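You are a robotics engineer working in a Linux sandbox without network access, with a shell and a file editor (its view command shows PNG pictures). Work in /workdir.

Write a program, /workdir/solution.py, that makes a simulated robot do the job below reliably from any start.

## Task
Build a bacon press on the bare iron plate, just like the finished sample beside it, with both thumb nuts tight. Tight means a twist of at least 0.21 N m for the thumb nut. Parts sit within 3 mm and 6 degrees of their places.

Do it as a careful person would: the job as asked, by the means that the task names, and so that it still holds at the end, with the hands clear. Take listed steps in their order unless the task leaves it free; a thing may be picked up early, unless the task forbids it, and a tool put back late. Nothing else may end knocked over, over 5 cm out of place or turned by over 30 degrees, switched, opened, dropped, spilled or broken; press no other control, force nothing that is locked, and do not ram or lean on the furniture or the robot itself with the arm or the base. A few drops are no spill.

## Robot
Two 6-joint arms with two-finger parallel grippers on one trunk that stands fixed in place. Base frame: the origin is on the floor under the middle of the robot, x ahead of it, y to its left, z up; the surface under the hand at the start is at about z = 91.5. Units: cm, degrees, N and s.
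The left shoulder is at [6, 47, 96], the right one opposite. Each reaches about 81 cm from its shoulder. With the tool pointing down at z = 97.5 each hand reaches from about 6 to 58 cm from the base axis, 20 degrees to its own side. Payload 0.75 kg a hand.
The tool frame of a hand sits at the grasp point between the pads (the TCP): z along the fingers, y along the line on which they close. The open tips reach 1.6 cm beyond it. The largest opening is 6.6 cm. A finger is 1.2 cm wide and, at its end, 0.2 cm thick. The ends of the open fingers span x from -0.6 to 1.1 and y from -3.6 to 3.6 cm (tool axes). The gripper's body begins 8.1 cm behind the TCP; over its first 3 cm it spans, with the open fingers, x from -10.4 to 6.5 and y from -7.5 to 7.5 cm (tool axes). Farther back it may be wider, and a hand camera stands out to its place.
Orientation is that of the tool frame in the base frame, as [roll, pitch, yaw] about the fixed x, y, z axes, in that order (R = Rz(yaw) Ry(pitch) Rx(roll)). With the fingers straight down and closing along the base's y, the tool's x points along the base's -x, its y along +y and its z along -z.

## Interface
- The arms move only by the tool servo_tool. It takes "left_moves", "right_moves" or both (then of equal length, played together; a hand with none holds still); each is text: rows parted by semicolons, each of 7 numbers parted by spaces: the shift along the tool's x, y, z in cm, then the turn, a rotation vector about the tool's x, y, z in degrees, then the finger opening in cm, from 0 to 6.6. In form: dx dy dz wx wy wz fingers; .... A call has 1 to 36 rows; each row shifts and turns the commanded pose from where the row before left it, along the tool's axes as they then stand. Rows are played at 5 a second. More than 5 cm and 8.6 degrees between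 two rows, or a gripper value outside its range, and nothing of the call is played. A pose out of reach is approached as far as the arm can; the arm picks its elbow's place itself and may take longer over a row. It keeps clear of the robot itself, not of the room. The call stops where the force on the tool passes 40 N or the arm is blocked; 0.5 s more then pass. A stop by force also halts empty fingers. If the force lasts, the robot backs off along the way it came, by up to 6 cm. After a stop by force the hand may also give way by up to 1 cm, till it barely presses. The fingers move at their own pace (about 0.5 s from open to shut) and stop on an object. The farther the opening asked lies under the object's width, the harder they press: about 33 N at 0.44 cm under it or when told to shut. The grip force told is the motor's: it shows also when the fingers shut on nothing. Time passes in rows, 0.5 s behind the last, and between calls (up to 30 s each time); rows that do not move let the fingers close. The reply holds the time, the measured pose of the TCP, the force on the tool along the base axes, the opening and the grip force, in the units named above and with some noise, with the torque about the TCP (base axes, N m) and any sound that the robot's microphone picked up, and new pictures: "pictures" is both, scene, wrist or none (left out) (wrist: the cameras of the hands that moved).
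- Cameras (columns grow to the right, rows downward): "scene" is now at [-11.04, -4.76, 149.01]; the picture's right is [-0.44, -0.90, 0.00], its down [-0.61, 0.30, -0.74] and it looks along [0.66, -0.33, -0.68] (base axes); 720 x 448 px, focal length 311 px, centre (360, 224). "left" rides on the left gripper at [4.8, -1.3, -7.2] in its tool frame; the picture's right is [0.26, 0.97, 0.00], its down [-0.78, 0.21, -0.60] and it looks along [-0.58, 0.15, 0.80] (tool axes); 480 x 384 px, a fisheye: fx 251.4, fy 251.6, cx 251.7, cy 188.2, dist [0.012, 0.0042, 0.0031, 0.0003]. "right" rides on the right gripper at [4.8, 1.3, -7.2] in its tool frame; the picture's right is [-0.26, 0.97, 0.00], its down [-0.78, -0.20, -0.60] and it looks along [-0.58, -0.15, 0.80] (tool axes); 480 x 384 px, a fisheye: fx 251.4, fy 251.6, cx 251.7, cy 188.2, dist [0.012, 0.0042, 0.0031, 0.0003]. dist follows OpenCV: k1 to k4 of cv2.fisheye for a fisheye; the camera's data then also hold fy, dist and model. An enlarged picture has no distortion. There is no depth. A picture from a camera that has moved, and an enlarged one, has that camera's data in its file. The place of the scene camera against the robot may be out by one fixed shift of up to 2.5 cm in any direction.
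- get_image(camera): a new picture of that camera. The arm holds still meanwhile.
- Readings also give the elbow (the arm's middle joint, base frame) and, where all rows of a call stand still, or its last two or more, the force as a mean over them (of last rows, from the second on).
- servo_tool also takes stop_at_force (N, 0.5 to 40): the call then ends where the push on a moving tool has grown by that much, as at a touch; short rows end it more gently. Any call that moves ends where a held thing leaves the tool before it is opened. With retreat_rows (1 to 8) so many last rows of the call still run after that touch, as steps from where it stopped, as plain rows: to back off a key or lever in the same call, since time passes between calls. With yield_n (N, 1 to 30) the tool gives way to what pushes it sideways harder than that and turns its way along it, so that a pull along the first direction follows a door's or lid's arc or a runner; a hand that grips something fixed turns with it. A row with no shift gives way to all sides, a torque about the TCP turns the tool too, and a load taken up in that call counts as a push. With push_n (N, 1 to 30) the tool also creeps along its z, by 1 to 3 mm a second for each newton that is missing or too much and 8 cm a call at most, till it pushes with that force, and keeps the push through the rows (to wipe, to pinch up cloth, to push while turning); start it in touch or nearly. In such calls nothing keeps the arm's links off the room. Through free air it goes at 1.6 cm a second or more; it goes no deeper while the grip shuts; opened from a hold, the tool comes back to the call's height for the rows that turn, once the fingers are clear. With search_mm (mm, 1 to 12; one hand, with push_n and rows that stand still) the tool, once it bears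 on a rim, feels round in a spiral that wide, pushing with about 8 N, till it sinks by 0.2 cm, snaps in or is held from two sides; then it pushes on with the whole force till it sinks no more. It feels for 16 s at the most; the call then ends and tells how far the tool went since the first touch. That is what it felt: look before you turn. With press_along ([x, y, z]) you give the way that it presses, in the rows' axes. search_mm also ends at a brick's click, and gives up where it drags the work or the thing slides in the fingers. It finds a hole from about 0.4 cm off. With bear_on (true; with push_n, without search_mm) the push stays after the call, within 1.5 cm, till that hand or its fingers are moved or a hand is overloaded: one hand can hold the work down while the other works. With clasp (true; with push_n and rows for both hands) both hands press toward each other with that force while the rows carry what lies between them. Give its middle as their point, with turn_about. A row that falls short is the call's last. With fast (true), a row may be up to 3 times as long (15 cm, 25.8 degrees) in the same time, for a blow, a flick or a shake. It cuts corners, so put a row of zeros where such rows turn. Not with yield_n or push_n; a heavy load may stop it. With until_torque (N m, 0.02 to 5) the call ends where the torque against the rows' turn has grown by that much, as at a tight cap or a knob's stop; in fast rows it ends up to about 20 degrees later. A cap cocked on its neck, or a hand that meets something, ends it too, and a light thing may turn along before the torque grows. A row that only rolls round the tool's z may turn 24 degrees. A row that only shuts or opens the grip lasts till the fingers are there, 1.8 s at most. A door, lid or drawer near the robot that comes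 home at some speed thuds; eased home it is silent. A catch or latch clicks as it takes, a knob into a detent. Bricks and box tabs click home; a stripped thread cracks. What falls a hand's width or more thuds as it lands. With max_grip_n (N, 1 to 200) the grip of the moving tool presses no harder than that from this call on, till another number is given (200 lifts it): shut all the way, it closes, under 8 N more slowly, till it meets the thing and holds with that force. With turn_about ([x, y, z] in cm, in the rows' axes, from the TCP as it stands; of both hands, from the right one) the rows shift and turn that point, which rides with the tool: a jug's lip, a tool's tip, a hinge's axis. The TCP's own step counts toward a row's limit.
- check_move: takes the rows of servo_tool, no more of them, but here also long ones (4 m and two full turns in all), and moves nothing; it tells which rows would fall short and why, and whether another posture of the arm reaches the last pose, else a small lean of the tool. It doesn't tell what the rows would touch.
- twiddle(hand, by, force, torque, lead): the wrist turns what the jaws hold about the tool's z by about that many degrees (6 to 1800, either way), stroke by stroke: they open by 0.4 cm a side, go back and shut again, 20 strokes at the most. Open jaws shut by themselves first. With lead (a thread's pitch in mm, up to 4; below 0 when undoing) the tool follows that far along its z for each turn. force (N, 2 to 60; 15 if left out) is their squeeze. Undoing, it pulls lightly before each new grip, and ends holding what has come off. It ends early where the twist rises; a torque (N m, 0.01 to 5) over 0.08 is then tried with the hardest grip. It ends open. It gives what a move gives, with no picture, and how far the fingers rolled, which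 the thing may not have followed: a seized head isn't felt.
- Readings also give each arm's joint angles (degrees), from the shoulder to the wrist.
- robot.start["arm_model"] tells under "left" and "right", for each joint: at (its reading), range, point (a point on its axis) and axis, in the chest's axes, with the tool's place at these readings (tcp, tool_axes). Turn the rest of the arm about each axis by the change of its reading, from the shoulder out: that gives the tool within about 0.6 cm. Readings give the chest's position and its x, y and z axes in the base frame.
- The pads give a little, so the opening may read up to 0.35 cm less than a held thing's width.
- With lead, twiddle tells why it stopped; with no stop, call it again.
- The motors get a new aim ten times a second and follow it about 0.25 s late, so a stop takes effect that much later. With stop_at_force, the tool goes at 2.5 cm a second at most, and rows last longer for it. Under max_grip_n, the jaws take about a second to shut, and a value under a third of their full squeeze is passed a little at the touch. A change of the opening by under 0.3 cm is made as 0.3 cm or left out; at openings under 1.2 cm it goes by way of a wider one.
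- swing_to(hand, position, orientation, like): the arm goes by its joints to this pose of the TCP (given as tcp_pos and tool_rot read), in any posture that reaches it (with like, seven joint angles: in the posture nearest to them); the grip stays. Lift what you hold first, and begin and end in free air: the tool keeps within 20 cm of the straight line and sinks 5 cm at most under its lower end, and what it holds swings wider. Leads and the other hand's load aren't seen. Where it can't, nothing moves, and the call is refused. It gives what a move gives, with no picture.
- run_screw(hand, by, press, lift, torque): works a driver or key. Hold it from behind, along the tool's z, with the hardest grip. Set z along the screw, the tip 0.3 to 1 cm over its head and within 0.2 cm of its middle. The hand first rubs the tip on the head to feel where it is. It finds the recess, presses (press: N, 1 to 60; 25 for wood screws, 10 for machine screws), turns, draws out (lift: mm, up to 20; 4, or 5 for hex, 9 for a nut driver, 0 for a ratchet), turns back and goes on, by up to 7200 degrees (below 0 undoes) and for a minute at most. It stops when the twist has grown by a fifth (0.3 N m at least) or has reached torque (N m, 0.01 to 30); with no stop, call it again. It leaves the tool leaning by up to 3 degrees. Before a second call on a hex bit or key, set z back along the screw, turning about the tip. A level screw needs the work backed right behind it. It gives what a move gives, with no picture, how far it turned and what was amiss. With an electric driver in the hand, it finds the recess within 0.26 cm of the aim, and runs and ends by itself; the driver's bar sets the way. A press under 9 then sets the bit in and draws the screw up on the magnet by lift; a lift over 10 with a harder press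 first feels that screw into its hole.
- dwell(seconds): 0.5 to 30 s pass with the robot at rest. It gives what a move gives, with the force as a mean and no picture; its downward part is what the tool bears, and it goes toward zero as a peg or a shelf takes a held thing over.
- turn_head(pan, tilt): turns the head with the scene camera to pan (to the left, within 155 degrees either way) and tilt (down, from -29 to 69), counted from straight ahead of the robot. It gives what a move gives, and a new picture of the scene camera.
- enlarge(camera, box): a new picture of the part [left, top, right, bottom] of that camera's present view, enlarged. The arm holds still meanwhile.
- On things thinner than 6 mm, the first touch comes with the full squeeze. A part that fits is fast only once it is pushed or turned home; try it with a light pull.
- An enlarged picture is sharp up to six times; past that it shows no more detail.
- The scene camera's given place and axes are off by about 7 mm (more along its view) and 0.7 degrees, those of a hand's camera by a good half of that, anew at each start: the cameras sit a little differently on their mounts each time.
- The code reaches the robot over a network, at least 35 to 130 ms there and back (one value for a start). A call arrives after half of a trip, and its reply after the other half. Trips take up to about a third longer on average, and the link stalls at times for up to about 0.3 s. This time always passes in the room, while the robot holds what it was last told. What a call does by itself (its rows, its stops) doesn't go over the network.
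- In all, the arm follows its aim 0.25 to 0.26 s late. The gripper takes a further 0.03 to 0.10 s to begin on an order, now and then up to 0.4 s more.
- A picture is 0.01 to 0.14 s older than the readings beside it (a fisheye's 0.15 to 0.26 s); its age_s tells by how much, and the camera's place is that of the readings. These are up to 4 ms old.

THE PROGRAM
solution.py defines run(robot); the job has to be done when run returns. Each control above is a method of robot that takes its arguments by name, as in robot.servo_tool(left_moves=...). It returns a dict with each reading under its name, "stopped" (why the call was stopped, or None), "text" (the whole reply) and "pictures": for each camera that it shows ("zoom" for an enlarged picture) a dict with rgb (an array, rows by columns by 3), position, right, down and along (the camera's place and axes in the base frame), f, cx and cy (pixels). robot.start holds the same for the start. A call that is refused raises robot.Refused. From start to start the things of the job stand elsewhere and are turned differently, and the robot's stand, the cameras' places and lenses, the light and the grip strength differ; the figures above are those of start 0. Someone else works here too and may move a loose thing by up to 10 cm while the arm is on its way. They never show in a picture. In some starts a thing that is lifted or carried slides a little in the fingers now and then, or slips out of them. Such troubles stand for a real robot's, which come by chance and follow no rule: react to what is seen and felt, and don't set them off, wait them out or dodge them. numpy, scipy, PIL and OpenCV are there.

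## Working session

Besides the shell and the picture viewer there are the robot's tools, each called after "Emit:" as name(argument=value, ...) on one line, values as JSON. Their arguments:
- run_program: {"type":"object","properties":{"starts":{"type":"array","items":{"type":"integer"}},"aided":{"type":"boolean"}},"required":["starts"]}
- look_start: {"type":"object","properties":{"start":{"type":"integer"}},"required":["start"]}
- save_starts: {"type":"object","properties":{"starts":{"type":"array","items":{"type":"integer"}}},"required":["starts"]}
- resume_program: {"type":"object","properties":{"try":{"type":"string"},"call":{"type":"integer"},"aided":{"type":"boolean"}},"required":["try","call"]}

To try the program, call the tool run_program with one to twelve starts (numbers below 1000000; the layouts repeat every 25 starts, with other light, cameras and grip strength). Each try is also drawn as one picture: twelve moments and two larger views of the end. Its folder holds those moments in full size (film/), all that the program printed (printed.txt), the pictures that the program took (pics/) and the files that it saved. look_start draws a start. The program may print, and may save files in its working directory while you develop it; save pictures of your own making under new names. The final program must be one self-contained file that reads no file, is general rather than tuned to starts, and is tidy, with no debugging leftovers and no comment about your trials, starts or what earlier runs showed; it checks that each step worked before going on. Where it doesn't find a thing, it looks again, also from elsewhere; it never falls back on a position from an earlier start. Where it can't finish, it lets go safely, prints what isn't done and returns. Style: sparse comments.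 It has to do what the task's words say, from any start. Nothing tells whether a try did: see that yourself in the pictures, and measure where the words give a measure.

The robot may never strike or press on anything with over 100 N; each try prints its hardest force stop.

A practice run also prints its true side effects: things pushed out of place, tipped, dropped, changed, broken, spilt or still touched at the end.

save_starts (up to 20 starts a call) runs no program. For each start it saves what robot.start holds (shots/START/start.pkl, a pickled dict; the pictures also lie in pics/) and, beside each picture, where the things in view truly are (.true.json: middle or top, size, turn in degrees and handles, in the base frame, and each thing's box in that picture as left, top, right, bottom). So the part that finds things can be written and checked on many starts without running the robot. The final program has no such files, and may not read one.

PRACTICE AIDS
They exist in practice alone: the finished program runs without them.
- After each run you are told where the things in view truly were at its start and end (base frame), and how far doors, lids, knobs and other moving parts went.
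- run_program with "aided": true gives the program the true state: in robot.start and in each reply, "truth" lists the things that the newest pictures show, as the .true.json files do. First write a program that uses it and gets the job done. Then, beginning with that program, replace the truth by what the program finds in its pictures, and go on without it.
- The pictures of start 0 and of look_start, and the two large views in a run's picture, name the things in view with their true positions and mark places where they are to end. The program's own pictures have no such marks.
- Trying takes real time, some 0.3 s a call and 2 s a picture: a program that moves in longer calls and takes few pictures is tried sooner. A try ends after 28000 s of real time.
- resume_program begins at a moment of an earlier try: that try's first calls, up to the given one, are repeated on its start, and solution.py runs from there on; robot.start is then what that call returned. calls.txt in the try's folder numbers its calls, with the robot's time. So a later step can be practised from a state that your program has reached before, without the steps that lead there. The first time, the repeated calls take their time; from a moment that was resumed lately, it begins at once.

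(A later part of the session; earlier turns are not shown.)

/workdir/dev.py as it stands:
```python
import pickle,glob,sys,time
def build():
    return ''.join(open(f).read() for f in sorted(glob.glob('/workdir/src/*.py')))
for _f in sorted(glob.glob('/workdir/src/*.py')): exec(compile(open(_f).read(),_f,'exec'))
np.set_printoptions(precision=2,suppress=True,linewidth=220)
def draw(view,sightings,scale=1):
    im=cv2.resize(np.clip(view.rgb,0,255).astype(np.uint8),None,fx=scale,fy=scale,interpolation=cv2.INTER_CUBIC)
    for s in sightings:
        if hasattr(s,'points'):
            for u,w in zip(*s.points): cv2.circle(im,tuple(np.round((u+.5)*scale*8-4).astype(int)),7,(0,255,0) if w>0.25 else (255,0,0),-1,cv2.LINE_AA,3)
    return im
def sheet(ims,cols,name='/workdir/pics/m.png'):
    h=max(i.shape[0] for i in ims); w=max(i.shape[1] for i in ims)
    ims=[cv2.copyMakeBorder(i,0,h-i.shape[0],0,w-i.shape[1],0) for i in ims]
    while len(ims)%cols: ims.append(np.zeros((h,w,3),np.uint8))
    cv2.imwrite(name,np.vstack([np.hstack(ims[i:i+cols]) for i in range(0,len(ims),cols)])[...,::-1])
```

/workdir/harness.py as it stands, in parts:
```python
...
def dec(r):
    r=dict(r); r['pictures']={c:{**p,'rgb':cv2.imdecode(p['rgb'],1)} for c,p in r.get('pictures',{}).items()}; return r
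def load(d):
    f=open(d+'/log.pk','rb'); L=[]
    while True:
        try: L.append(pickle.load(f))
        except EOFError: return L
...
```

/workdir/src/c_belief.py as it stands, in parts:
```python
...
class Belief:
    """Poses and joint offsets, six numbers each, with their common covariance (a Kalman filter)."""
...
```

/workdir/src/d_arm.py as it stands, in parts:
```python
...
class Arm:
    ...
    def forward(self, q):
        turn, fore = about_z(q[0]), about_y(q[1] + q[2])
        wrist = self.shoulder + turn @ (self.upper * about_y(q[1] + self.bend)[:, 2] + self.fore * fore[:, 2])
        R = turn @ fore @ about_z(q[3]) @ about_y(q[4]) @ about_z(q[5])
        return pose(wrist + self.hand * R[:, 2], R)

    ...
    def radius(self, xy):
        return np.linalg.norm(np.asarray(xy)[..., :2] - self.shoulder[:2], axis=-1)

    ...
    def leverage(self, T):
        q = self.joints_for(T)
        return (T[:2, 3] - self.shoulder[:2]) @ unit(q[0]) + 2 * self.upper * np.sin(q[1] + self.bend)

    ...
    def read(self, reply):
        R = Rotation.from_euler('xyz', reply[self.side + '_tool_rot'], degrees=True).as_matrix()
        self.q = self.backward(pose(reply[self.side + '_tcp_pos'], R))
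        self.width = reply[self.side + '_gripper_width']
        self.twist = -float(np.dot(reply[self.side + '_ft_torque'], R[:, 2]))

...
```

Emit:
run_program(starts=[49,50,51,52,53,54,55,56,57,58,59,60], aided=true)

```text
start 49: the program ran to its end; ended at 1003 s after 692 calls; force stops 0; side effects: none; picture: runs/028_start49/film.png
truly, at the start (base frame, cm): bacon press plate middle [46.5, -7.2, 96.9], turned -91.0 degrees; press weight middle [42.8, 12.4, 92.1], turned 92.0 degrees; copper heat shield middle [34.7, 11.4, 92.0], turned -100.0 degrees; walnut grip middle [58.1, -24.9, 92.5], turned -100.0 degrees; steel spacer middle [60.9, -11.4, 93.2], turned 135.0 degrees; brass ferrule middle [45.2, -38.8, 92.3], turned -178.0 degrees; steel spacer middle [37.8, -29.6, 93.2], turned -26.0 degrees; brass ferrule middle [52.5, -19.8, 92.3], turned -81.0 degrees; thumb nut middle [35.7, -5.0, 92.2], turned 76.0 degrees; thumb nut middle [40.1, -21.5, 92.2], turned -171.0 degrees
truly, at the end (base frame, cm): bacon press plate middle [39.3, -22.5, 96.9], turned -101.0 degrees; press weight middle [39.4, -22.5, 93.3], turned 79.0 degrees; copper heat shield middle [39.2, -22.6, 97.0], turned -101.0 degrees; walnut grip middle [39.2, -22.6, 100.1], turned -101.0 degrees; steel spacer middle [40.2, -17.9, 95.6], turned 175.0 degrees; brass ferrule middle [40.2, -17.9, 98.3], turned -148.0 degrees; steel spacer middle [38.4, -27.1, 95.6], turned -23.0 degrees; brass ferrule middle [38.3, -27.1, 98.3], turned -78.0 degrees; thumb nut middle [40.2, -17.9, 101.8], turned 22.0 degrees; thumb nut middle [38.3, -27.1, 101.8], turned -171.0 degrees
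Setback: the shield is not where it was.
Setback: r (stopped in row 4 : the held thing left the tool; the commanded pose is now the
The press is built and both nuts are tight.

start 50: the program ran to its end; ended at 800 s after 598 calls; force stops 0; side effects: none; picture: runs/028_start50/film.png
truly, at the start (base frame, cm): bacon press plate middle [43.5, -14.9, 96.9], turned -96.0 degrees; press weight middle [44.0, 5.0, 92.1], turned -83.0 degrees; copper heat shield middle [34.7, 2.7, 92.0], turned -102.0 degrees; walnut grip middle [47.5, -32.3, 92.5], turned -88.0 degrees; steel spacer middle [40.0, -38.7, 93.2], turned 83.0 degrees; brass ferrule middle [51.5, -44.5, 92.3], turned -129.0 degrees; steel spacer middle [39.4, -27.7, 93.2], turned -180.0 degrees; brass ferrule middle [59.8, -34.3, 92.3], turned 13.0 degrees; thumb nut middle [33.8, -9.4, 92.2], turned -110.0 degrees; thumb nut middle [33.6, -24.9, 92.2], turned -91.0 degrees
truly, at the end (base frame, cm): bacon press plate middle [42.5, -24.9, 96.9], turned -95.0 degrees; press weight middle [42.6, -24.8, 93.3], turned -95.0 degrees; copper heat shield middle [42.5, -24.8, 97.0], turned -95.0 degrees; walnut grip middle [42.5, -25.0, 100.1], turned -95.0 degrees; steel spacer middle [42.9, -20.2, 95.6], turned -149.0 degrees; brass ferrule middle [42.1, -29.6, 98.3], turned -109.0 degrees; steel spacer middle [42.1, -29.6, 95.6], turned -51.0 degrees; brass ferrule middle [42.9, -20.3, 98.3], turned 34.0 degrees; thumb nut middle [42.1, -29.6, 101.8], turned -178.0 degrees; thumb nut middle [42.9, -20.2, 101.8], turned 94.0 degrees
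The press is built and both nuts are tight.

start 51: the program ran to its end; ended at 1060 s after 829 calls; force stops 0; side effects: none; picture: runs/028_start51/film.png
truly, at the start (base frame, cm): bacon press plate middle [45.6, -12.1, 96.9], turned -94.0 degrees; press weight middle [44.0, 8.4, 92.1], turned -96.0 degrees; copper heat shield middle [34.2, 10.4, 92.0], turned -78.0 degrees; walnut grip middle [44.7, -29.9, 92.5], turned -112.0 degrees; steel spacer middle [45.9, -41.1, 93.2], turned 27.0 degrees; brass ferrule middle [38.7, -45.6, 92.3], turned 34.0 degrees; steel spacer middle [33.3, -22.2, 93.2], turned -97.0 degrees; brass ferrule middle [59.3, -20.7, 92.3], turned -179.0 degrees; thumb nut middle [34.1, -1.1, 92.2], turned 125.0 degrees; thumb nut middle [34.5, -11.1, 92.2], turned -50.0 degrees
truly, at the end (base frame, cm): bacon press plate middle [42.4, -24.1, 96.9], turned -84.0 degrees; press weight middle [42.3, -24.2, 93.3], turned 96.0 degrees; copper heat shield middle [42.5, -24.2, 97.0], turned -83.0 degrees; walnut grip middle [42.5, -24.0, 100.1], turned 96.0 degrees; steel spacer middle [43.0, -28.8, 95.6], turned 45.0 degrees; steel spacer middle [41.9, -19.5, 95.6], turned 123.0 degrees; brass ferrule middle [41.9, -19.4, 98.3], turned -172.0 degrees; thumb nut middle [42.9, -28.7, 101.8], turned 97.0 degrees; thumb nut middle [41.9, -19.4, 101.8], turned -158.0 degrees
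Setback: the weight is not where it was.
The press is built and both nuts are tight.

start 52: the program ran to its end; ended at 371 s after 240 calls; force stops 28, the hardest at 40 N; side effects: bp weight is still touched; bp weight does not stay where it was left; picture: runs/028_start52/film.png
truly, at the start (base frame, cm): bacon press plate middle [54.6, -0.7, 96.9], turned -172.0 degrees; press weight middle [50.8, 20.3, 92.1], turned -81.0 degrees; copper heat shield middle [42.8, 18.0, 92.0], turned 91.0 degrees; walnut grip middle [59.1, -19.4, 92.5], turned -96.0 degrees; steel spacer middle [41.4, 3.2, 93.2], turned -69.0 degrees; brass ferrule middle [51.7, -18.1, 92.3], turned 85.0 degrees; steel spacer middle [46.4, -17.6, 93.2], turned 158.0 degrees; brass ferrule middle [55.9, -34.3, 92.3], turned 111.0 degrees; thumb nut middle [38.8, -1.1, 92.2], turned -1.0 degrees; thumb nut middle [40.8, -10.5, 92.2], turned 26.0 degrees; finished sample press middle [61.5, 17.5, 97.1], turned -90.0 degrees
truly, at the end (base frame, cm): bacon press plate middle [43.1, -29.8, 96.9], turned -118.0 degrees; press weight middle [41.0, -10.4, 101.7], turned -20.0 degrees; copper heat shield middle [42.8, 18.0, 92.0], turned 91.0 degrees; walnut grip middle [45.8, -62.8, 92.5], turned 159.0 degrees; steel spacer middle [41.4, 3.2, 93.2], turned -69.0 degrees; brass ferrule middle [49.8, -56.8, 92.3], turned 166.0 degrees; steel spacer middle [47.7, -49.2, 93.2], turned 119.0 degrees; brass ferrule middle [53.7, -51.0, 92.3], turned 87.0 degrees; thumb nut middle [38.8, -1.1, 92.2], turned -1.0 degrees; thumb nut middle [41.7, -53.2, 92.2], turned -30.0 degrees; finished sample press middle [61.5, 17.5, 97.1], turned -90.0 degrees
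Setback: the ferrule is not where it was.
Setback: the left arm stopped (stopped in row 9 (left hand): the force on the tool passed 
Setback: the left arm stopped (stopped in row 6 (left hand): the force on the tool passed 
Setback: the left arm stopped (stopped in row 6 (left hand): the force on the tool passed 
Setback: the left arm stopped (stopped in row 6 (left hand): the force on the tool passed 
Setback: the left arm stopped (stopped in row 6 (left hand): the force on the tool passed 
Giving up: too much has gone wrong
Not done: mounting a weight, mounting a spacer, mounting a spacer, mounting a shield, moun

start 53: the program ran to its end; ended at 1323 s after 871 calls; force stops 0; side effects: bp nut1 on the floor; picture: runs/028_start53/film.png
truly, at the start (base frame, cm): bacon press plate middle [50.0, -4.9, 96.9], turned -180.0 degrees; press weight middle [44.4, 9.6, 92.1], turned -105.0 degrees; copper heat shield middle [33.5, 15.4, 92.0], turned -84.0 degrees; walnut grip middle [48.2, -21.6, 92.5], turned -67.0 degrees; steel spacer middle [37.0, -14.2, 93.2], turned 173.0 degrees; brass ferrule middle [46.1, -34.6, 92.3], turned 71.0 degrees; steel spacer middle [61.1, -20.2, 93.2], turned -150.0 degrees; brass ferrule middle [33.1, -18.7, 92.3], turned -130.0 degrees; thumb nut middle [37.0, 3.7, 92.2], turned -92.0 degrees; thumb nut middle [36.5, -1.7, 92.2], turned -119.0 degrees; finished sample press middle [56.5, 12.5, 97.1], turned -90.0 degrees
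truly, at the end (base frame, cm): bacon press plate middle [40.7, -24.0, 96.9], turned -134.0 degrees; press weight middle [40.7, -24.2, 93.3], turned -134.0 degrees; copper heat shield middle [40.8, -24.0, 97.0], turned -134.0 degrees; walnut grip middle [40.8, -24.1, 100.1], turned -134.0 degrees; steel spacer middle [37.5, -27.4, 95.6], turned -145.0 degrees; brass ferrule middle [37.5, -27.4, 98.3], turned 85.0 degrees; steel spacer middle [44.0, -20.7, 95.6], turned -127.0 degrees; brass ferrule middle [44.0, -20.7, 98.3], turned 173.0 degrees; thumb nut middle [37.5, -27.4, 101.8], turned -130.0 degrees
Setback: the left arm stopped (stopped in row 8 (left hand): the held thing left the tool;
Setback: r (stopped in row 1 : the held thing left the tool; the commanded pose is now the
Setback: r (stopped in row 7 : the held thing left the tool; the commanded pose is now the
Giving up: the nut is nowhere to be seen
Not done: mounting a nut, tightening the nuts.

start 54: the program ran to its end; ended at 1054 s after 793 calls; force stops 0; side effects: none; picture: runs/028_start54/film.png
truly, at the start (base frame, cm): bacon press plate middle [45.4, -8.0, 96.9], turned -89.0 degrees; press weight middle [42.0, 13.3, 92.1], turned -94.0 degrees; copper heat shield middle [34.2, 11.0, 92.0], turned -83.0 degrees; walnut grip middle [48.1, -29.7, 92.5], turned -86.0 degrees; steel spacer middle [58.7, -13.2, 93.2], turned 5.0 degrees; brass ferrule middle [34.5, -13.7, 92.3], turned 39.0 degrees; steel spacer middle [39.5, -38.9, 93.2], turned 27.0 degrees; brass ferrule middle [41.9, -33.0, 92.3], turned -61.0 degrees; thumb nut middle [31.4, -4.7, 92.2], turned 120.0 degrees; thumb nut middle [36.1, -22.0, 92.2], turned -81.0 degrees
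truly, at the end (base frame, cm): bacon press plate middle [41.8, -24.2, 96.9], turned -93.0 degrees; press weight middle [41.9, -24.1, 93.3], turned -93.0 degrees; copper heat shield middle [41.9, -24.1, 97.0], turned -93.0 degrees; walnut grip middle [41.9, -24.1, 100.1], turned -93.0 degrees; steel spacer middle [42.0, -19.5, 95.6], turned 37.0 degrees; brass ferrule middle [42.0, -19.5, 98.3], turned -50.0 degrees; steel spacer middle [41.5, -28.8, 95.6], turned 54.0 degrees; brass ferrule middle [41.6, -28.9, 98.3], turned -57.0 degrees; thumb nut middle [42.1, -19.5, 101.8], turned -80.0 degrees; thumb nut middle [41.5, -28.9, 101.8], turned -132.0 degrees
The press is built and both nuts are tight.

start 55: the program ran to its end; ended at 1058 s after 748 calls; force stops 1, the hardest at 40 N; side effects: none; picture: runs/028_start55/film.png
truly, at the start (base frame, cm): bacon press plate middle [44.2, -2.7, 96.9], turned -84.0 degrees; press weight middle [44.6, 19.3, 92.1], turned 78.0 degrees; copper heat shield middle [35.4, 18.7, 92.0], turned -106.0 degrees; walnut grip middle [43.0, -21.7, 92.5], turned -97.0 degrees; steel spacer middle [49.3, -32.8, 93.2], turned 38.0 degrees; brass ferrule middle [60.9, -3.0, 92.3], turned -157.0 degrees; steel spacer middle [33.2, -14.1, 93.2], turned -34.0 degrees; brass ferrule middle [43.1, -33.0, 92.3], turned 27.0 degrees; thumb nut middle [35.3, 3.2, 92.2], turned 174.0 degrees; thumb nut middle [30.0, -1.1, 92.2], turned -101.0 degrees
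truly, at the end (base frame, cm): bacon press plate middle [45.7, -28.5, 96.9], turned -81.0 degrees; press weight middle [45.6, -28.6, 93.3], turned 99.0 degrees; copper heat shield middle [45.6, -28.5, 97.0], turned -81.0 degrees; walnut grip middle [45.6, -28.6, 100.1], turned -81.0 degrees; steel spacer middle [44.9, -23.9, 95.6], turned 51.0 degrees; brass ferrule middle [46.4, -33.2, 98.3], turned -101.0 degrees; steel spacer middle [46.5, -33.2, 95.6], turned -60.0 degrees; brass ferrule middle [44.9, -24.0, 98.3], turned -125.0 degrees; thumb nut middle [44.9, -23.9, 101.8], turned 101.0 degrees; thumb nut middle [46.5, -33.2, 101.8], turned 175.0 degrees
Setback: r (stopped in row 7 : the held thing left the tool; the commanded pose is now the
Setback: the left arm stopped (stopped in row 7 (left hand): the force on the tool passed 
The press is built and both nuts are tight.

start 56: the program ran to its end; ended at 199 s after 117 calls; force stops 29, the hardest at 40 N; side effects: bp weight is still touched; picture: runs/028_start56/film.png
truly, at the start (base frame, cm): bacon press plate middle [45.1, -8.3, 96.9], turned -89.0 degrees; press weight middle [46.0, 10.7, 92.1], turned 90.0 degrees; copper heat shield middle [37.5, 13.7, 92.0], turned -114.0 degrees; walnut grip middle [48.8, -28.4, 92.5], turned -76.0 degrees; steel spacer middle [37.2, -31.1, 93.2], turned -109.0 degrees; brass ferrule middle [36.0, -25.7, 92.3], turned 144.0 degrees; steel spacer middle [58.9, -11.5, 93.2], turned 175.0 degrees; brass ferrule middle [55.8, -24.2, 92.3], turned -39.0 degrees; thumb nut middle [34.1, -5.9, 92.2], turned -125.0 degrees; thumb nut middle [35.9, -20.8, 92.2], turned 137.0 degrees
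truly, at the end (base frame, cm): bacon press plate middle [45.6, -25.6, 96.9], turned -83.0 degrees; press weight middle [42.2, -4.8, 97.2], turned 113.0 degrees; copper heat shield middle [37.5, 13.7, 92.0], turned -114.0 degrees; walnut grip middle [48.1, -46.1, 92.5], turned 180.0 degrees; steel spacer middle [37.2, -31.1, 93.2], turned -109.0 degrees; brass ferrule middle [36.0, -25.7, 92.3], turned 144.0 degrees; steel spacer middle [58.9, -11.5, 93.2], turned 175.0 degrees; brass ferrule middle [55.8, -24.2, 92.3], turned -39.0 degrees; thumb nut middle [34.1, -5.9, 92.2], turned -125.0 degrees; thumb nut middle [35.9, -20.8, 92.2], turned 137.0 degrees; finished sample press middle [56.5, 12.5, 97.1], turned -90.0 degrees; serving platter middle [78.0, 4.0, 92.9], turned -90.0 degrees
Setback: the left arm stopped (stopped in row 7 (left hand): the force on the tool passed 
Setback: the left arm stopped (stopped in row 7 (left hand): the force on the tool passed 
Setback: the left arm stopped (stopped in row 6 (left hand): the force on the tool passed 
Setback: the left arm stopped (stopped in row 6 (left hand): the force on the tool passed 
Setback: the left arm stopped (stopped in row 6 (left hand): the force on the tool passed 
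Setback: the left arm stopped (stopped in row 6 (left hand): the force on the tool passed 
Giving up: too much has gone wrong
Not done: mounting a weight, mounting a spacer, mounting a spacer, mounting a shield, moun

start 57: the program ran to its end; ended at 1103 s after 812 calls; force stops 1, the hardest at 40 N; side effects: none; picture: runs/028_start57/film.png
truly, at the start (base frame, cm): bacon press plate middle [52.5, 2.3, 96.9], turned -154.0 degrees; press weight middle [43.5, 19.5, 92.1], turned -76.0 degrees; copper heat shield middle [32.9, 27.1, 92.0], turned 79.0 degrees; walnut grip middle [46.4, -17.0, 92.5], turned -125.0 degrees; steel spacer middle [45.4, -26.8, 93.2], turned 40.0 degrees; brass ferrule middle [35.1, 2.7, 92.3], turned -128.0 degrees; steel spacer middle [31.9, -11.2, 93.2], turned 15.0 degrees; brass ferrule middle [35.9, -30.2, 92.3], turned 147.0 degrees; thumb nut middle [29.7, 17.0, 92.2], turned -5.0 degrees; thumb nut middle [38.7, -4.2, 92.2], turned 32.0 degrees; finished sample press middle [56.5, 22.5, 97.1], turned -90.0 degrees
truly, at the end (base frame, cm): bacon press plate middle [39.0, -23.4, 96.9], turned -129.0 degrees; press weight middle [39.1, -23.3, 93.3], turned 52.0 degrees; copper heat shield middle [39.0, -23.5, 97.0], turned 51.0 degrees; walnut grip middle [39.1, -23.3, 100.1], turned -129.0 degrees; steel spacer middle [36.1, -27.2, 95.6], turned 45.0 degrees; brass ferrule middle [42.0, -19.7, 98.3], turned -148.0 degrees; steel spacer middle [42.0, -19.8, 95.6], turned -1.0 degrees; brass ferrule middle [36.1, -27.1, 98.3], turned 146.0 degrees; thumb nut middle [42.0, -19.8, 101.8], turned -73.0 degrees; thumb nut middle [36.1, -27.1, 101.8], turned -25.0 degrees; finished sample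 press middle [56.5, 22.5, 97.1], turned -90.0 degrees
Setback: the left arm stopped (stopped in row 7 (left hand): the force on the tool passed 
The press is built and both nuts are tight.

start 58: the program ran to its end; ended at 631 s after 336 calls; force stops 0; side effects: bp nut1 on the floor; picture: runs/028_start58/film.png
truly, at the start (base frame, cm): bacon press plate middle [48.6, -10.6, 96.9], turned 88.0 degrees; press weight middle [47.8, 8.6, 92.1], turned -80.0 degrees; copper heat shield middle [40.0, 10.5, 92.0], turned -88.0 degrees; walnut grip middle [58.0, -28.0, 92.5], turned -92.0 degrees; steel spacer middle [48.2, -36.9, 93.2], turned -77.0 degrees; brass ferrule middle [45.8, -30.7, 92.3], turned -125.0 degrees; steel spacer middle [59.2, -13.4, 93.2], turned 85.0 degrees; brass ferrule middle [38.6, -17.5, 92.3], turned -98.0 degrees; thumb nut middle [38.6, -9.8, 92.2], turned -34.0 degrees; thumb nut middle [47.0, -23.3, 92.2], turned 95.0 degrees
truly, at the end (base frame, cm): bacon press plate middle [45.9, -28.0, 96.9], turned 90.0 degrees; press weight middle [44.1, -30.3, 93.3], turned -132.0 degrees; copper heat shield middle [40.0, 10.5, 92.0], turned -88.0 degrees; walnut grip middle [58.0, -28.0, 92.5], turned -92.0 degrees; steel spacer middle [53.6, -47.7, 93.2], turned -91.0 degrees; brass ferrule middle [45.5, -47.8, 92.3], turned -147.0 degrees; steel spacer middle [59.2, -13.4, 93.2], turned 85.0 degrees; brass ferrule middle [38.6, -17.5, 92.3], turned -98.0 degrees; thumb nut middle [38.6, -9.8, 92.2], turned -34.0 degrees
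Setback: r (stopped in row 10 : the held thing left the tool; the commanded pose is now th
Setback: r (stopped in row 32 : the held thing left the tool; the commanded pose is now th
Giving up: the weight is nowhere to be seen
Not done: mounting a weight, mounting a spacer, mounting a spacer, mounting a shield, moun

start 59: the program ran to its end; ended at 988 s after 745 calls; force stops 0; side effects: none; picture: runs/028_start59/film.png
truly, at the start (base frame, cm): bacon press plate middle [49.6, -7.1, 96.9], turned -91.0 degrees; press weight middle [51.8, 15.8, 92.1], turned -89.0 degrees; copper heat shield middle [41.0, 14.4, 92.0], turned -96.0 degrees; walnut grip middle [50.8, -25.7, 92.5], turned -108.0 degrees; steel spacer middle [59.5, -12.8, 93.2], turned -165.0 degrees; brass ferrule middle [41.9, -40.3, 92.3], turned -54.0 degrees; steel spacer middle [49.7, -35.9, 93.2], turned -157.0 degrees; brass ferrule middle [41.7, -30.0, 92.3], turned -112.0 degrees; thumb nut middle [38.5, 1.6, 92.2], turned 111.0 degrees; thumb nut middle [38.9, -21.9, 92.2], turned -35.0 degrees
truly, at the end (base frame, cm): bacon press plate middle [42.5, -23.3, 96.9], turned -95.0 degrees; press weight middle [42.4, -23.3, 93.3], turned -95.0 degrees; copper heat shield middle [42.5, -23.3, 97.0], turned -96.0 degrees; walnut grip middle [42.5, -23.2, 100.1], turned -96.0 degrees; steel spacer middle [42.9, -18.6, 95.6], turned -160.0 degrees; brass ferrule middle [42.9, -18.6, 98.3], turned -27.0 degrees; steel spacer middle [42.1, -28.0, 95.6], turned -157.0 degrees; brass ferrule middle [42.1, -28.0, 98.3], turned -112.0 degrees; thumb nut middle [42.9, -18.6, 101.8], turned 70.0 degrees; thumb nut middle [42.0, -28.0, 101.8], turned -85.0 degrees
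The press is built and both nuts are tight.

start 60: the program ran to its end; ended at 1008 s after 753 calls; force stops 0; side effects: none; picture: runs/028_start60/film.png
truly, at the start (base frame, cm): bacon press plate middle [43.2, -11.1, 96.9], turned -89.0 degrees; press weight middle [44.2, 8.4, 92.1], turned -116.0 degrees; copper heat shield middle [34.1, 9.6, 92.0], turned -101.0 degrees; walnut grip middle [53.1, -21.4, 92.5], turned -108.0 degrees; steel spacer middle [34.4, -42.4, 93.2], turned 144.0 degrees; brass ferrule middle [37.4, -26.5, 92.3], turned -107.0 degrees; steel spacer middle [58.2, -10.0, 93.2], turned -113.0 degrees; brass ferrule middle [44.8, -44.8, 92.3], turned 119.0 degrees; thumb nut middle [35.0, -3.5, 92.2], turned -101.0 degrees; thumb nut middle [35.2, -8.5, 92.2], turned -178.0 degrees
truly, at the end (base frame, cm): bacon press plate middle [39.4, -22.0, 96.9], turned -94.0 degrees; press weight middle [39.5, -22.1, 93.3], turned -94.0 degrees; copper heat shield middle [39.5, -22.1, 97.0], turned -94.0 degrees; walnut grip middle [39.4, -22.1, 100.1], turned -94.0 degrees; steel spacer middle [39.1, -26.7, 95.6], turned 168.0 degrees; brass ferrule middle [39.8, -17.3, 98.3], turned -54.0 degrees; steel spacer middle [39.8, -17.3, 95.6], turned -105.0 degrees; brass ferrule middle [39.1, -26.7, 98.3], turned 140.0 degrees; thumb nut middle [39.0, -26.7, 101.8], turned -170.0 degrees; thumb nut middle [39.7, -17.3, 101.8], turned 14.0 degrees
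The press is built and both nuts are tight.
```

```bash
cd /workdir; cat t19.py; for s in 56; do n=$(grep -n STOPPED runs/028_start$s/dev.txt | head -1 | cut -d: -f1); sed -n "$((n-13)),$((n+14))p" runs/028_start$s/dev.txt | cut -c1-190; done
```

```text
# details of force stops: commanded joint path and where it stopped
from harness import *
import re
d=sys.argv[1]; lim=int(sys.argv[2]) if len(sys.argv)>2 else 99
L=load(d)
class R: start=dec(L[0][3])
b=Belief(); arms={s:Arm(R,s,b) for s in ('right','left')}
c=0
for n,name,k,r in L[1:]:
    if name!='servo_tool': continue
    s='right' if 'right_moves' in k else 'left'; a=arms[s]; q0=a.q.copy(); a.read(r)
    if r['stopped'] :
        rows=np.array([[float(v) for v in x.split()] for x in k[s+'_moves'].split(';')])
        T=a.forward(q0); Q=[]
        for x in rows:
            T=T@pose(x[:3],rot(x[3:6]*DEG)); Q.append(a.backward(T))
        Q=np.array(Q)
        print(n,s[0],r['stopped'][:70].replace('the force on the tool','F'),'|',re.findall(r'row \d+ of \d+|after \d+ of \d+ rows',r['text'])[:1],'q0',(q0[:5]/DEG).round(1),'->',(a.q[:5]/DEG).round(1),'z %.1f'%(a.forward(a.q)[2,3]-TABLE),'F',r[s+'_force'])
        print('     dq1',((Q[:7,1]-q0[1])/DEG).round(1),'dq2',((Q[:7,2]-q0[2])/DEG).round(1),'dq0',((Q[:7,0]-q0[0])/DEG).round(1))
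        c+=1
        if c>=lim: break
  75 124.2  see weight OK 0.80 0.75 sd [0.09 0.07 0.12] d [ 0.01  0.   -0.03] [-0.   0.1 -0. ] true [46.  10.7 92.1] err [0.42 0.06 0.  ] yaw -0.5 tilt 0/0.0
  76 125.8  go l 3 [46.5  10.78 93.93] miss [0.08 0.06 0.4 ] [ 0.1 -0.3 -0.3  0.   0.3 -0.3] F [-10.   9.  -0.] w 6.6
  77 127.0  go l 2 [46.61 10.68 93.87] miss [ 0.2  -0.05  0.34] [ 0.1 -0.1 -0.5  0.   0.1 -0.3] F [ 7. -2. 14.] w 6.56
  78 128.0  go l 1 [46.61 10.68 93.87] miss [ 0.2  -0.05  0.34] [ 0.1  0.  -0.6  0.   0.2 -0.3] F [ 8. -3. 16.] w 6.56
  79 128.9  go l 1 [46.6  10.66 93.89] miss [ 0.2  -0.07  0.36] [ 0.2 -0.2 -0.3 -0.3 -0.2  0.4] F [ 8. -3. 14.] w 6.6
  81 131.4  grip 0.0 w 5.17 32.4 moved [-0.05 -0.04  0.01]
  82 132.8  go l 3 [46.38 11.94 93.9 ] miss [-0.19 -0.18 -0.  ] [-0.2 -0.1  0.2 -0.2 -0.1 -0.2] F [ 18. -15.  -1.] w 5.17
  83 134.4  go l 4 [46.7  12.34 96.76] miss [ 0.33  0.39 -0.14] [ 0.3  0.2 -0.2  0.6  0.2 -0.2] F [  2.  -2. -14.] w 5.17
  84 134.4  see weight OK 0.86 0.63 sd [0.18 0.16 0.36] d [ 0.   -0.14  0.08] [-0.6 -0.1 -0.1] true [46.4 12.4 95. ] err [0.38 0.02 0.05] yaw 0.2 tilt 0/0.8
  84 134.4 put_down T[40.  -2.  91.5] (2.11,left,-1.18,0.26,0.00) False
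  86 147.0  go l 22 [39.02 -0.66 95.96] miss [ 0.11  0.09 -0.54] [ 0.1  0.6 -0.2  0.1  0.2 -0.1] F [-4.  6. -3.] w 5.17
  87 147.0  see weight OK 0.86 0.65 sd [0.1  0.09 0.31] d [-0.   -0.01 -0.5 ] [-0.1  0.8 -0.1] true [38.7 -0.6 93.6] err [0.32 0.07 0.11] yaw -0.5 tilt 0/0.3
  88 150.8  go l 3 [39.97 -2.3  94.51] miss [ 0.02 -0.09 -0.3 ] [-0.1  0.6 -0.7  0.2  0.3 -0.1] F [-11.  14.  -5.] w 5.17
  89 152.8  STOPPED stopped in row 7 (left hand): the force on the tool passed its limit at 40 N (the readings are from after the stop); the commanded pose is now the measured one
  89 152.8  go l 2 [39.66 -1.88 95.59] miss [-0.29  0.34  1.42] [-0.1  0.6 -4.2  0.2  5.3 -0.7] F [-9. 14. -8.] w 5.17
  89 152.8 PRINT Setback: the left arm stopped (stopped in row 7 (left hand): the force on the tool passed its limit at 40 N (the readings are from after the stop); the commanded pose is now
  89 152.8 recover
  90 154.6  STOPPED stopped in row 7 (left hand): the force on the tool passed its limit at 40 N (the readings are from after the stop); the commanded pose is now the measured one
  90 154.6  go l 4 [39.57 -1.84 96.27] miss [-0.09  0.04  2.26] [-0.   0.3 -4.9 -0.   4.8 -0.1] F [-11.  16.  -8.] w 5.17
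  90 154.6 PRINT Setback: the left arm stopped (stopped in row 7 (left hand): the force on the tool passed its limit at 40 N (the readings are from after the stop); the commanded pose is now
  90 154.6 recover
  91 156.2  STOPPED stopped in row 6 (left hand): the force on the tool passed its limit at 40 N (the readings are from after the stop); the commanded pose is now the measured one
  91 156.2  go l 5 [39.74 -1.95 96.66] miss [ 0.18 -0.11  2.67] [-0.   0.3 -5.5  0.3  4.5 -0.3] F [-4.  6. -5.] w 5.17
  91 156.2 PRINT Setback: the left arm stopped (stopped in row 6 (left hand): the force on the tool passed its limit at 40 N (the readings are from after the stop); the commanded pose is now
  91 156.2 recover
  92 157.8  STOPPED stopped in row 6 (left hand): the force on the tool passed its limit at 40 N (the readings are from after the stop); the commanded pose is now the measured one
  92 157.8  go l 6 [39.84 -2.08 97.01] miss [ 0.1  -0.14  2.96] [ 0.   0.6 -6.8  0.   5.7 -0.2] F [-12.  17. -10.] w 5.17
  92 157.8 PRINT Setback: the left arm stopped (stopped in row 6 (left hand): the force on the tool passed its limit at 40 N (the readings are from after the stop); the commanded pose is now
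```

```bash
cd /workdir; python t19.py runs/028_start56 5; python t19.py runs/028_start52 4;  python t19.py runs/028_start55;  python t19.py runs/028_start57; for s in 52 55 57; do grep -B7 -m1 "STOPPED.*force" runs/028_start$s/dev.txt | cut -c1-150 | grep -v see; done
```

```text
89 l stopped in row 7 (left hand): F passed its limit a | [] q0 [-53.6  44.5  45.5  -5.3  77.7] -> [-53.6  44.5  43.2  -5.4  81.4] z 3.4 F [-9.3, 13.5, -7.5]
     dq1 [-1.6 -3.2 -3.9 -4.7 -4.9 -4.9 -2.6] dq2 [-1.4 -2.8 -2.9 -2.9 -3.  -3.  -2.2] dq0 [-0.  -0.1 -0.1 -0.  -0.  -0.  -0. ]
90 l stopped in row 7 (left hand): F passed its limit a | [] q0 [-53.6  44.5  43.2  -5.4  81.4] -> [-53.6  44.6  41.6  -5.5  83.1] z 4.1 F [-11.3, 15.7, -8.0]
     dq1 [-2.2 -4.3 -4.6 -5.  -5.4 -5.7 -5.8] dq2 [-1.1 -2.1 -2.1 -2.1 -2.1 -2.1 -2.1] dq0 [ 0.  0.  0. -0. -0. -0. -0.]
91 l stopped in row 6 (left hand): F passed its limit a | [] q0 [-53.6  44.6  41.6  -5.5  83.1] -> [-53.6  44.6  41.   -5.2  83. ] z 4.5 F [-3.5, 5.8, -4.7]
     dq1 [-2.2 -4.3 -4.5 -4.9 -5.3 -5.6 -5.9] dq2 [-1.1 -2.1 -2.1 -2.1 -2.1 -2.1 -2.1] dq0 [-0. -0. -0. -0. -0. -0. -0.]
92 l stopped in row 6 (left hand): F passed its limit a | [] q0 [-53.6  44.6  41.   -5.2  83. ] -> [-53.6  44.8  40.   -5.2  83.4] z 4.8 F [-11.8, 16.8, -9.7]
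     dq1 [-2.1 -4.3 -4.5 -4.8 -5.1 -5.5 -5.8] dq2 [-1.1 -2.1 -2.1 -2.1 -2.1 -2.1 -2.1] dq0 [-0. -0. -0. -0. -0. -0. -0.]
93 l stopped in row 6 (left hand): F passed its limit a | [] q0 [-53.6  44.8  40.   -5.2  83.4] -> [-53.4  44.9  39.5  -5.3  83.8] z 5.0 F [-10.9, 14.3, -8.1]
     dq1 [-2.2 -4.3 -4.5 -4.8 -5.2 -5.6 -5.9] dq2 [-1.1 -2.1 -2.1 -2.1 -2.1 -2.1 -2.1] dq0 [-0. -0. -0. -0. -0. -0. -0.]
213 l stopped in row 9 (left hand): F passed its limit a | [] q0 [-65.5  46.8  48.1  37.8  56.5] -> [-65.3  46.8  42.1  34.3  62.3] z 6.9 F [-0.1, 1.2, -2.9]
     dq1 [-2.3 -4.7 -4.6 -4.5 -4.5 -4.4 -4.4] dq2 [-0.9 -1.8 -3.7 -6.  -8.  -8.7 -8.7] dq0 [0.  0.  0.3 0.3 0.3 0.3 0.3]
214 l stopped in row 6 (left hand): F passed its limit a | [] q0 [-65.3  46.8  42.1  34.3  62.3] -> [-65.4  46.8  40.6  34.   64. ] z 7.5 F [-4.3, 8.8, -5.1]
     dq1 [-2.2 -4.4 -4.9 -5.4 -5.6 -5.6 -3.1] dq2 [-1.3 -2.5 -2.5 -2.5 -2.5 -2.5 -1.8] dq0 [-0. -0.  0.  0.  0.  0.  0.]
215 l stopped in row 6 (left hand): F passed its limit a | [] q0 [-65.4  46.8  40.6  34.   64. ] -> [-65.5  46.9  39.5  33.6  65.2] z 8.0 F [-6.0, 12.4, -6.2]
     dq1 [-2.1 -4.3 -4.7 -5.2 -5.6 -5.7 -5.7] dq2 [-1.3 -2.5 -2.5 -2.5 -2.5 -2.5 -2.5] dq0 [-0.  0.  0.  0.  0.  0.  0.]
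216 l stopped in row 6 (left hand): F passed its limit a | [] q0 [-65.5  46.9  39.5  33.6  65.2] -> [-65.5  47.   39.6  33.6  65.1] z 7.9 F [-1.4, 0.9, -2.2]
     dq1 [-2.1 -4.2 -4.5 -5.  -5.4 -5.7 -5.8] dq2 [-1.3 -2.5 -2.5 -2.5 -2.5 -2.5 -2.5] dq0 [ 0. -0.  0.  0.  0.  0.  0.]
29 r stopped in row 7 (right hand): the held thing left the tool; the comma | [] q0 [20.5 11.  95.1 -0.1 75.3] -> [16.1  7.5 76.5 -0.1 97.2] z 16.7 F [2.5, 0.2, 1.7]
     dq1 [-0.  -0.2 -0.5 -1.  -1.4 -1.9 -3.5] dq2 [ -0.5  -1.9  -5.1 -10.4 -15.6 -20.9 -17.9] dq0 [-0.  -0.  -0.1 -0.1 -0.2 -0.2 -4.9]
141 l stopped in row 7 (left hand): F passed its limit a | [] q0 [-56.5  44.3  49.8  -6.   59.6] -> [-56.5  44.4  47.6  -5.5  62.7] z 2.8 F [0.8, -3.0, -0.5]
     dq1 [-1.8 -3.5 -4.1 -4.7 -4.9 -4.9 -2.5] dq2 [-1.6 -3.1 -3.2 -3.2 -3.3 -3.3 -2.3] dq0 [-0.  -0.  -0.  -0.  -0.  -0.   0.1]
571 r stopped in row 21 (right hand): the torque grew by the amount asked; t | [] q0 [18.7 13.4 77.7 -0.3 88.9] -> [18.8 13.4 77.8 -0.5 88.8] z 11.8 F [1.0, 1.4, 0.3]
     dq1 [-0. -0. -0. -0. -0. -0. -0.] dq2 [0. 0. 0. 0. 0. 0. 0.] dq0 [0. 0. 0. 0. 0. 0. 0.]
659 r stopped in row 22 (right hand): the torque grew by the amount asked; t | [] q0 [30.6 17.5 71.9 -0.5 89.1] -> [30.6 17.5 72.  -0.4 89. ] z 11.7 F [2.7, 0.9, 1.6]
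     dq1 [0. 0. 0. 0. 0. 0. 0.] dq2 [0. 0. 0. 0. 0. 0. 0.] dq0 [0. 0. 0. 0. 0. 0. 0.]
170 l stopped in row 7 (left hand): F passed its limit a | [] q0 [-64.1  43.9  50.6  21.   63.4] -> [-64.1  43.8  49.2  20.3  65.6] z 3.0 F [4.0, -6.5, -0.9]
     dq1 [-1.8 -3.5 -4.1 -4.7 -4.9 -4.9 -2.5] dq2 [-1.4 -2.8 -2.8 -2.9 -2.9 -2.9 -2.1] dq0 [ 0.  0. -0.  0.  0.  0.  0.]
633 r stopped in row 21 (right hand): the torque grew by the amount asked; t | [] q0 [34.5  0.5 95.1 -3.6 84. ] -> [34.5  0.5 95.  -3.7 84.2] z 11.6 F [0.7, 0.4, 0.1]
     dq1 [0. 0. 0. 0. 0. 0. 0.] dq2 [0. 0. 0. 0. 0. 0. 0.] dq0 [0. 0. 0. 0. 0. 0. 0.]
716 r stopped in row 22 (right hand): the torque grew by the amount asked; t | [] q0 [38.1 18.9 69.5 -3.8 92. ] -> [38.2 18.9 69.6 -3.9 92.1] z 11.8 F [5.1, 3.4, 4.1]
     dq1 [-0. -0. -0. -0. -0. -0. -0.] dq2 [0. 0. 0. 0. 0. 0. 0.] dq0 [-0. -0. -0. -0. -0. -0. -0.]
 206 303.8  go l 1 [51.36 20.37 93.59] miss [ 0.07 -0.09  0.07] [-0.1  0.  -0.2  0.2 -0.1 -0.1] F [ 7. -1.  3.] w 6.59
 207 305.3  grip 0.0 w 5.16 33.5 moved [-0.04 -0.02  0.  ]
 208 306.9  go l 4 [51.32 20.54 96.43] miss [ 0.    0.2  -0.16] [ 0.2  0.2 -0.2  0.4  0.4  0.3] F [  0.  -1. -14.] w 5.16
 209 306.9 put_down T[ 44.  -10.   91.5] (5.42,left,-0.39,0.79,-0.00) False
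 211 322.9  go l 30 [42.7  -8.69 95.72] miss [-0.18 -0.17 -0.78] [-0.2  0.8 -0.1  0.2 -0.  -0.7] F [-10.  21.  -6.] w 5.16
 213 325.6  STOPPED stopped in row 9 (left hand): the force on the tool passed its limit at 40 N (the readings are from after the stop); the commanded
 134 211.2  grip 0.0 w 5.19 32.8 moved [-0.02 -0.   -0.02]
 135 212.8  go l 4 [45.33 19.75 96.37] miss [ 0.12  0.03 -0.13] [-0.1  0.1 -0.1  0.5 -0.3  0.3] F [  2.  -2. -14.] w 5.19
 136 212.8 put_down T[40.  -8.  91.5] (3.65,left,-1.18,0.52,0.00) False
 138 225.7  go l 26 [38.9  -6.05 95.6 ] miss [ 0.09  0.09 -0.9 ] [ 0.1  0.9 -0.2  0.2  0.4  0.2] F [ 0.  0. -2.] w 5.19
 140 229.6  go l 3 [39.77 -7.83 94.07] miss [-0.13 -0.03 -0.24] [-0.1  0.4 -0.5 -0.2  0.6  0.3] F [-3.  3.  2.] w 5.19
 141 231.6  STOPPED stopped in row 7 (left hand): the force on the tool passed its limit at 40 N (the readings are from after the stop); the commanded
 163 248.2  grip 0.0 w 5.17 31.8 moved [ 0.01 -0.01  0.01]
 164 249.8  go l 4 [44.08 19.99 96.61] miss [0.06 0.12 0.02] [ 0.1 -0.  -0.   0.4  0.   0. ] F [  1.  -2. -16.] w 5.17
 165 249.8 put_down T[40.  -6.  91.5] (3.66,left,-0.39,0.52,-0.00) False
 167 261.3  go l 25 [38.78 -4.56 95.86] miss [-0.28 -0.11 -0.64] [-0.4  0.9 -0.6  0.2  0.8 -0.3] F [-6. 15. -6.] w 5.17
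 169 265.2  go l 3 [39.77 -6.12 93.83] miss [-0.08 -0.13 -0.27] [-0.2  0.4 -0.2  0.3 -0.  -0.3] F [-3.  5. -2.] w 5.17
 170 267.2  STOPPED stopped in row 7 (left hand): the force on the tool passed its limit at 40 N (the readings are from after the stop); the commanded
```

```bash
cd /workdir; cat t21.py | head -30; cat > t24.py <<'E'
# laden moves: leverage, whether the shoulder was asked up, whether it moved
from harness import *
import re
for d in sys.argv[1:]:
    L=load(d)
    class R: start=dec(L[0][3])
    b=Belief(); arms={s:Arm(R,s,b) for s in ('right','left')}; c=0; print(d)
    for n,name,k,r in L[1:]:
        if name!='servo_tool': continue
        s='right' if 'right_moves' in k else 'left'; a=arms[s]; q0=a.q.copy(); a.read(r)
        if abs(a.width-5.17)<0.1 and r[s+'_grasp_force']>10:
            l0,l1=a.leverage(a.forward(q0)),a.leverage(a.forward(a.q))
            if max(l0,l1)>88 and (r['stopped'] or a.q[1]<q0[1]-0.3*DEG):
                print('  ',n,s[0],'STOP' if r['stopped'] else '    ','lev %.0f->%.0f'%(l0,l1),(q0[1:3]/DEG).round(1),(a.q[1:3]/DEG).round(1),'reach %.0f'%a.radius(a.forward(a.q)[:3,3]),'F',r[s+'_force'])
                c+=bool(r['stopped'])
                if c>1: break
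E
python t24.py runs/028_start{49,50,51,52,53,54,55,56,57,58,59,60}
```

```text
# lead vs torque of shoulder and elbow, laden
from harness import *
for d in sys.argv[1:]:
    L=load(d); L0=L
    if 'right' not in L[0][3]['pictures']: 
        base=load(os.environ['BASE']); L0=base; L=[x for x in base if x[0]<=L[0][0]]+L[1:]
    class R: start=dec(L0[0][3])
    b=Belief(); arms={s:Arm(R,s,b) for s in ('right','left')}; C={s:a.forward(a.q) for s,a in arms.items()}
    print('==',d)
    for n,name,k,r in L[1:]:
        if name!='servo_tool': continue
        s='right' if 'right_moves' in k else 'left'; a=arms[s]; q0=a.q; a.read(r); q=a.q
        for x in k[s+'_moves'].split(';'):
            x=np.array([float(v) for v in x.split()]); C[s]=C[s]@pose(x[:3],rot(x[3:6]*DEG))
        if r['stopped']: C[s]=a.forward(q)
        laden=abs(a.width-5.17)<0.1 and r[s+'_grasp_force']>5
        if not laden or (q[2]>64*DEG and not os.environ.get('ALL')): continue
        lead=(a.backward(C[s])-q)/DEG; T=a.forward(q); F=np.array(r[s+'_force']); M=np.array(r[s+'_ft_torque']); ax=about_z(q[0])[:,1]
        elbow=a.shoulder+about_z(q[0])@(a.upper*about_y(q[1]+a.bend)[:,2])
        ts,te=(-(np.cross((T[:3,3]-p)/100,F)+M)@ax for p in (a.shoulder,elbow))
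        print(n,s[0],'STOP' if r['stopped'] else '    ','r %.1f z %.1f'%(a.radius(T[:3,3]),T[2,3]-TABLE),'q',(q[1:5]/DEG).round(1),'dq',((q-q0)[1:3]/DEG).round(1),'lead',lead[1:3].round(1),'tau %.1f %.1f'%(ts,te),F,M)
runs/028_start49
   118 r      lev 108->94 [43.3 48.4] [30.5 71. ] reach 54 F [16.4, 14.6, 0.3]
   119 r      lev 94->94 [30.5 71. ] [30.  66.8] reach 54 F [3.8, 3.4, -13.5]
   121 r      lev 94->73 [30.  66.8] [14.8 67.1] reach 47 F [3.2, 1.3, -1.2]
runs/028_start50
   81 r      lev 114->95 [45.  55.2] [29.6 82.8] reach 56 F [15.8, 13.6, -4.1]
   82 r      lev 95->93 [29.6 82.8] [27.8 80.3] reach 56 F [1.3, 1.1, -15.1]
   84 r      lev 93->58 [27.8 80.3] [ 0.6 93.2] reach 47 F [17.4, -1.5, -2.0]
runs/028_start51
   62 r      lev 118->94 [45.9 53.5] [26.7 87.7] reach 57 F [14.0, 14.6, -3.2]
   63 r      lev 94->92 [26.7 87.7] [24.6 85. ] reach 57 F [0.4, 1.5, -15.4]
   65 r      lev 92->78 [24.6 85. ] [13.6 78.2] reach 53 F [2.8, 1.3, 0.7]
   101 r      lev 101->94 [37.2 60.4] [30.8 71.5] reach 53 F [21.7, -6.5, 0.2]
   102 r      lev 94->94 [30.8 71.5] [30.3 67.2] reach 53 F [0.1, -0.1, -13.8]
   104 r      lev 94->55 [30.3 67.2] [ 5.3 65.5] reach 38 F [9.5, 1.1, -5.4]
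runs/028_start52
   213 l STOP lev 118->117 [46.8 48.1] [46.8 42.1] reach 66 F [-0.1, 1.2, -2.9]
   214 l STOP lev 117->117 [46.8 42.1] [46.8 40.6] reach 66 F [-4.3, 8.8, -5.1]
runs/028_start53
   136 l      lev 91->90 [27.6 79.6] [26.4 76.1] reach 54 F [2.0, -1.6, -14.0]
   165 r      lev 122->94 [50.9 43.1] [27.  85.9] reach 57 F [11.3, 13.7, -2.2]
   166 r      lev 94->93 [27.  85.9] [25.4 83. ] reach 57 F [0.2, 1.9, -15.0]
   168 r      lev 93->65 [25.4 83. ] [  5.  105.3] reach 48 F [1.0, -0.6, 0.1]
runs/028_start54
   139 r      lev 100->94 [36.7 60.7] [32.4 68.3] reach 52 F [16.4, 17.8, 1.4]
   140 r      lev 94->94 [32.4 68.3] [31.9 63.6] reach 53 F [-1.2, -1.5, -14.9]
   142 r      lev 94->71 [31.9 63.6] [15.3 60.9] reach 44 F [4.0, 1.9, 1.0]
runs/028_start55
   141 l STOP lev 114->114 [44.3 49.8] [44.4 47.6] reach 64 F [0.8, -3.0, -0.5]
   156 r      lev 96->94 [35.4 62.4] [33.7 65.4] reach 51 F [15.5, 18.4, 3.7]
   159 r      lev 94->57 [33.7 59.7] [ 6.4 78.3] reach 38 F [3.4, 2.5, 0.9]
runs/028_start56
   82 l      lev 97->94 [33.5 66.4] [31.4 69.9] reach 53 F [18.1, -14.8, -0.8]
   83 l      lev 94->94 [31.4 69.9] [30.7 65.5] reach 53 F [2.0, -1.5, -14.1]
   85 l      lev 94->71 [30.7 65.5] [13.5 58.4] reach 46 F [1.5, -1.2, -13.3]
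   89 l STOP lev 110->110 [44.5 45.5] [44.5 43.2] reach 59 F [-9.3, 13.5, -7.5]
   90 l STOP lev 110->110 [44.5 43.2] [44.6 41.6] reach 59 F [-11.3, 15.7, -8.0]
runs/028_start57
   170 l STOP lev 113->113 [43.9 50.6] [43.8 49.2] reach 63 F [4.0, -6.5, -0.9]
   189 r      lev 99->94 [38.2 57.1] [33.8 64.9] reach 51 F [15.2, 16.0, 0.2]
   190 r      lev 94->94 [33.8 64.9] [33.4 59.9] reach 51 F [1.4, 2.0, -15.2]
   192 r      lev 94->57 [33.4 59.9] [ 6.1 79.1] reach 39 F [1.2, 1.7, 0.7]
runs/028_start58
   155 l      lev 94->92 [27.7 86.9] [25.8 84.1] reach 56 F [1.1, -0.4, -14.4]
   177 r      lev 100->94 [36.4 61.3] [31.3 70.2] reach 53 F [15.7, 15.2, 2.2]
   178 r      lev 94->94 [31.3 70.2] [30.7 65.8] reach 53 F [-0.3, 0.7, -14.7]
runs/028_start59
   120 l      lev 95->95 [31.4 79.9] [31.1 80.5] reach 55 F [18.6, -6.3, -5.4]
   121 l      lev 95->93 [31.1 80.5] [29.1 77.8] reach 55 F [2.0, -1.8, -15.1]
   123 l      lev 93->74 [29.1 77.8] [14.1 67.1] reach 48 F [2.0, 0.1, 0.2]
   146 r      lev 105->94 [40.1 54.8] [31.1 70.5] reach 53 F [11.7, 18.6, -2.3]
   147 r      lev 94->94 [31.1 70.5] [30.2 65.8] reach 53 F [2.0, 3.8, -13.1]
   149 r      lev 94->63 [30.2 65.8] [11.2 67.2] reach 40 F [2.0, 3.0, 0.5]
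runs/028_start60
   120 l      lev 102->94 [39.3 55.1] [32.7 66.6] reach 52 F [16.4, -17.4, 0.9]
   121 l      lev 94->94 [32.7 66.6] [32.1 62.4] reach 52 F [0.5, -0.9, -14.5]
   123 l      lev 94->90 [32.1 62.4] [29.6 64.6] reach 50 F [2.7, -3.2, -0.8]
   144 r      lev 114->96 [42.4 53.3] [27.2 80.1] reach 58 F [11.4, 18.3, 0.8]
   145 r      lev 96->95 [27.2 80.1] [26.1 76.2] reach 58 F [0.8, -0.1, -14.8]
   147 r      lev 95->60 [26.1 76.2] [ 1.6 85.9] reach 46 F [15.5, 9.5, -1.0]
```

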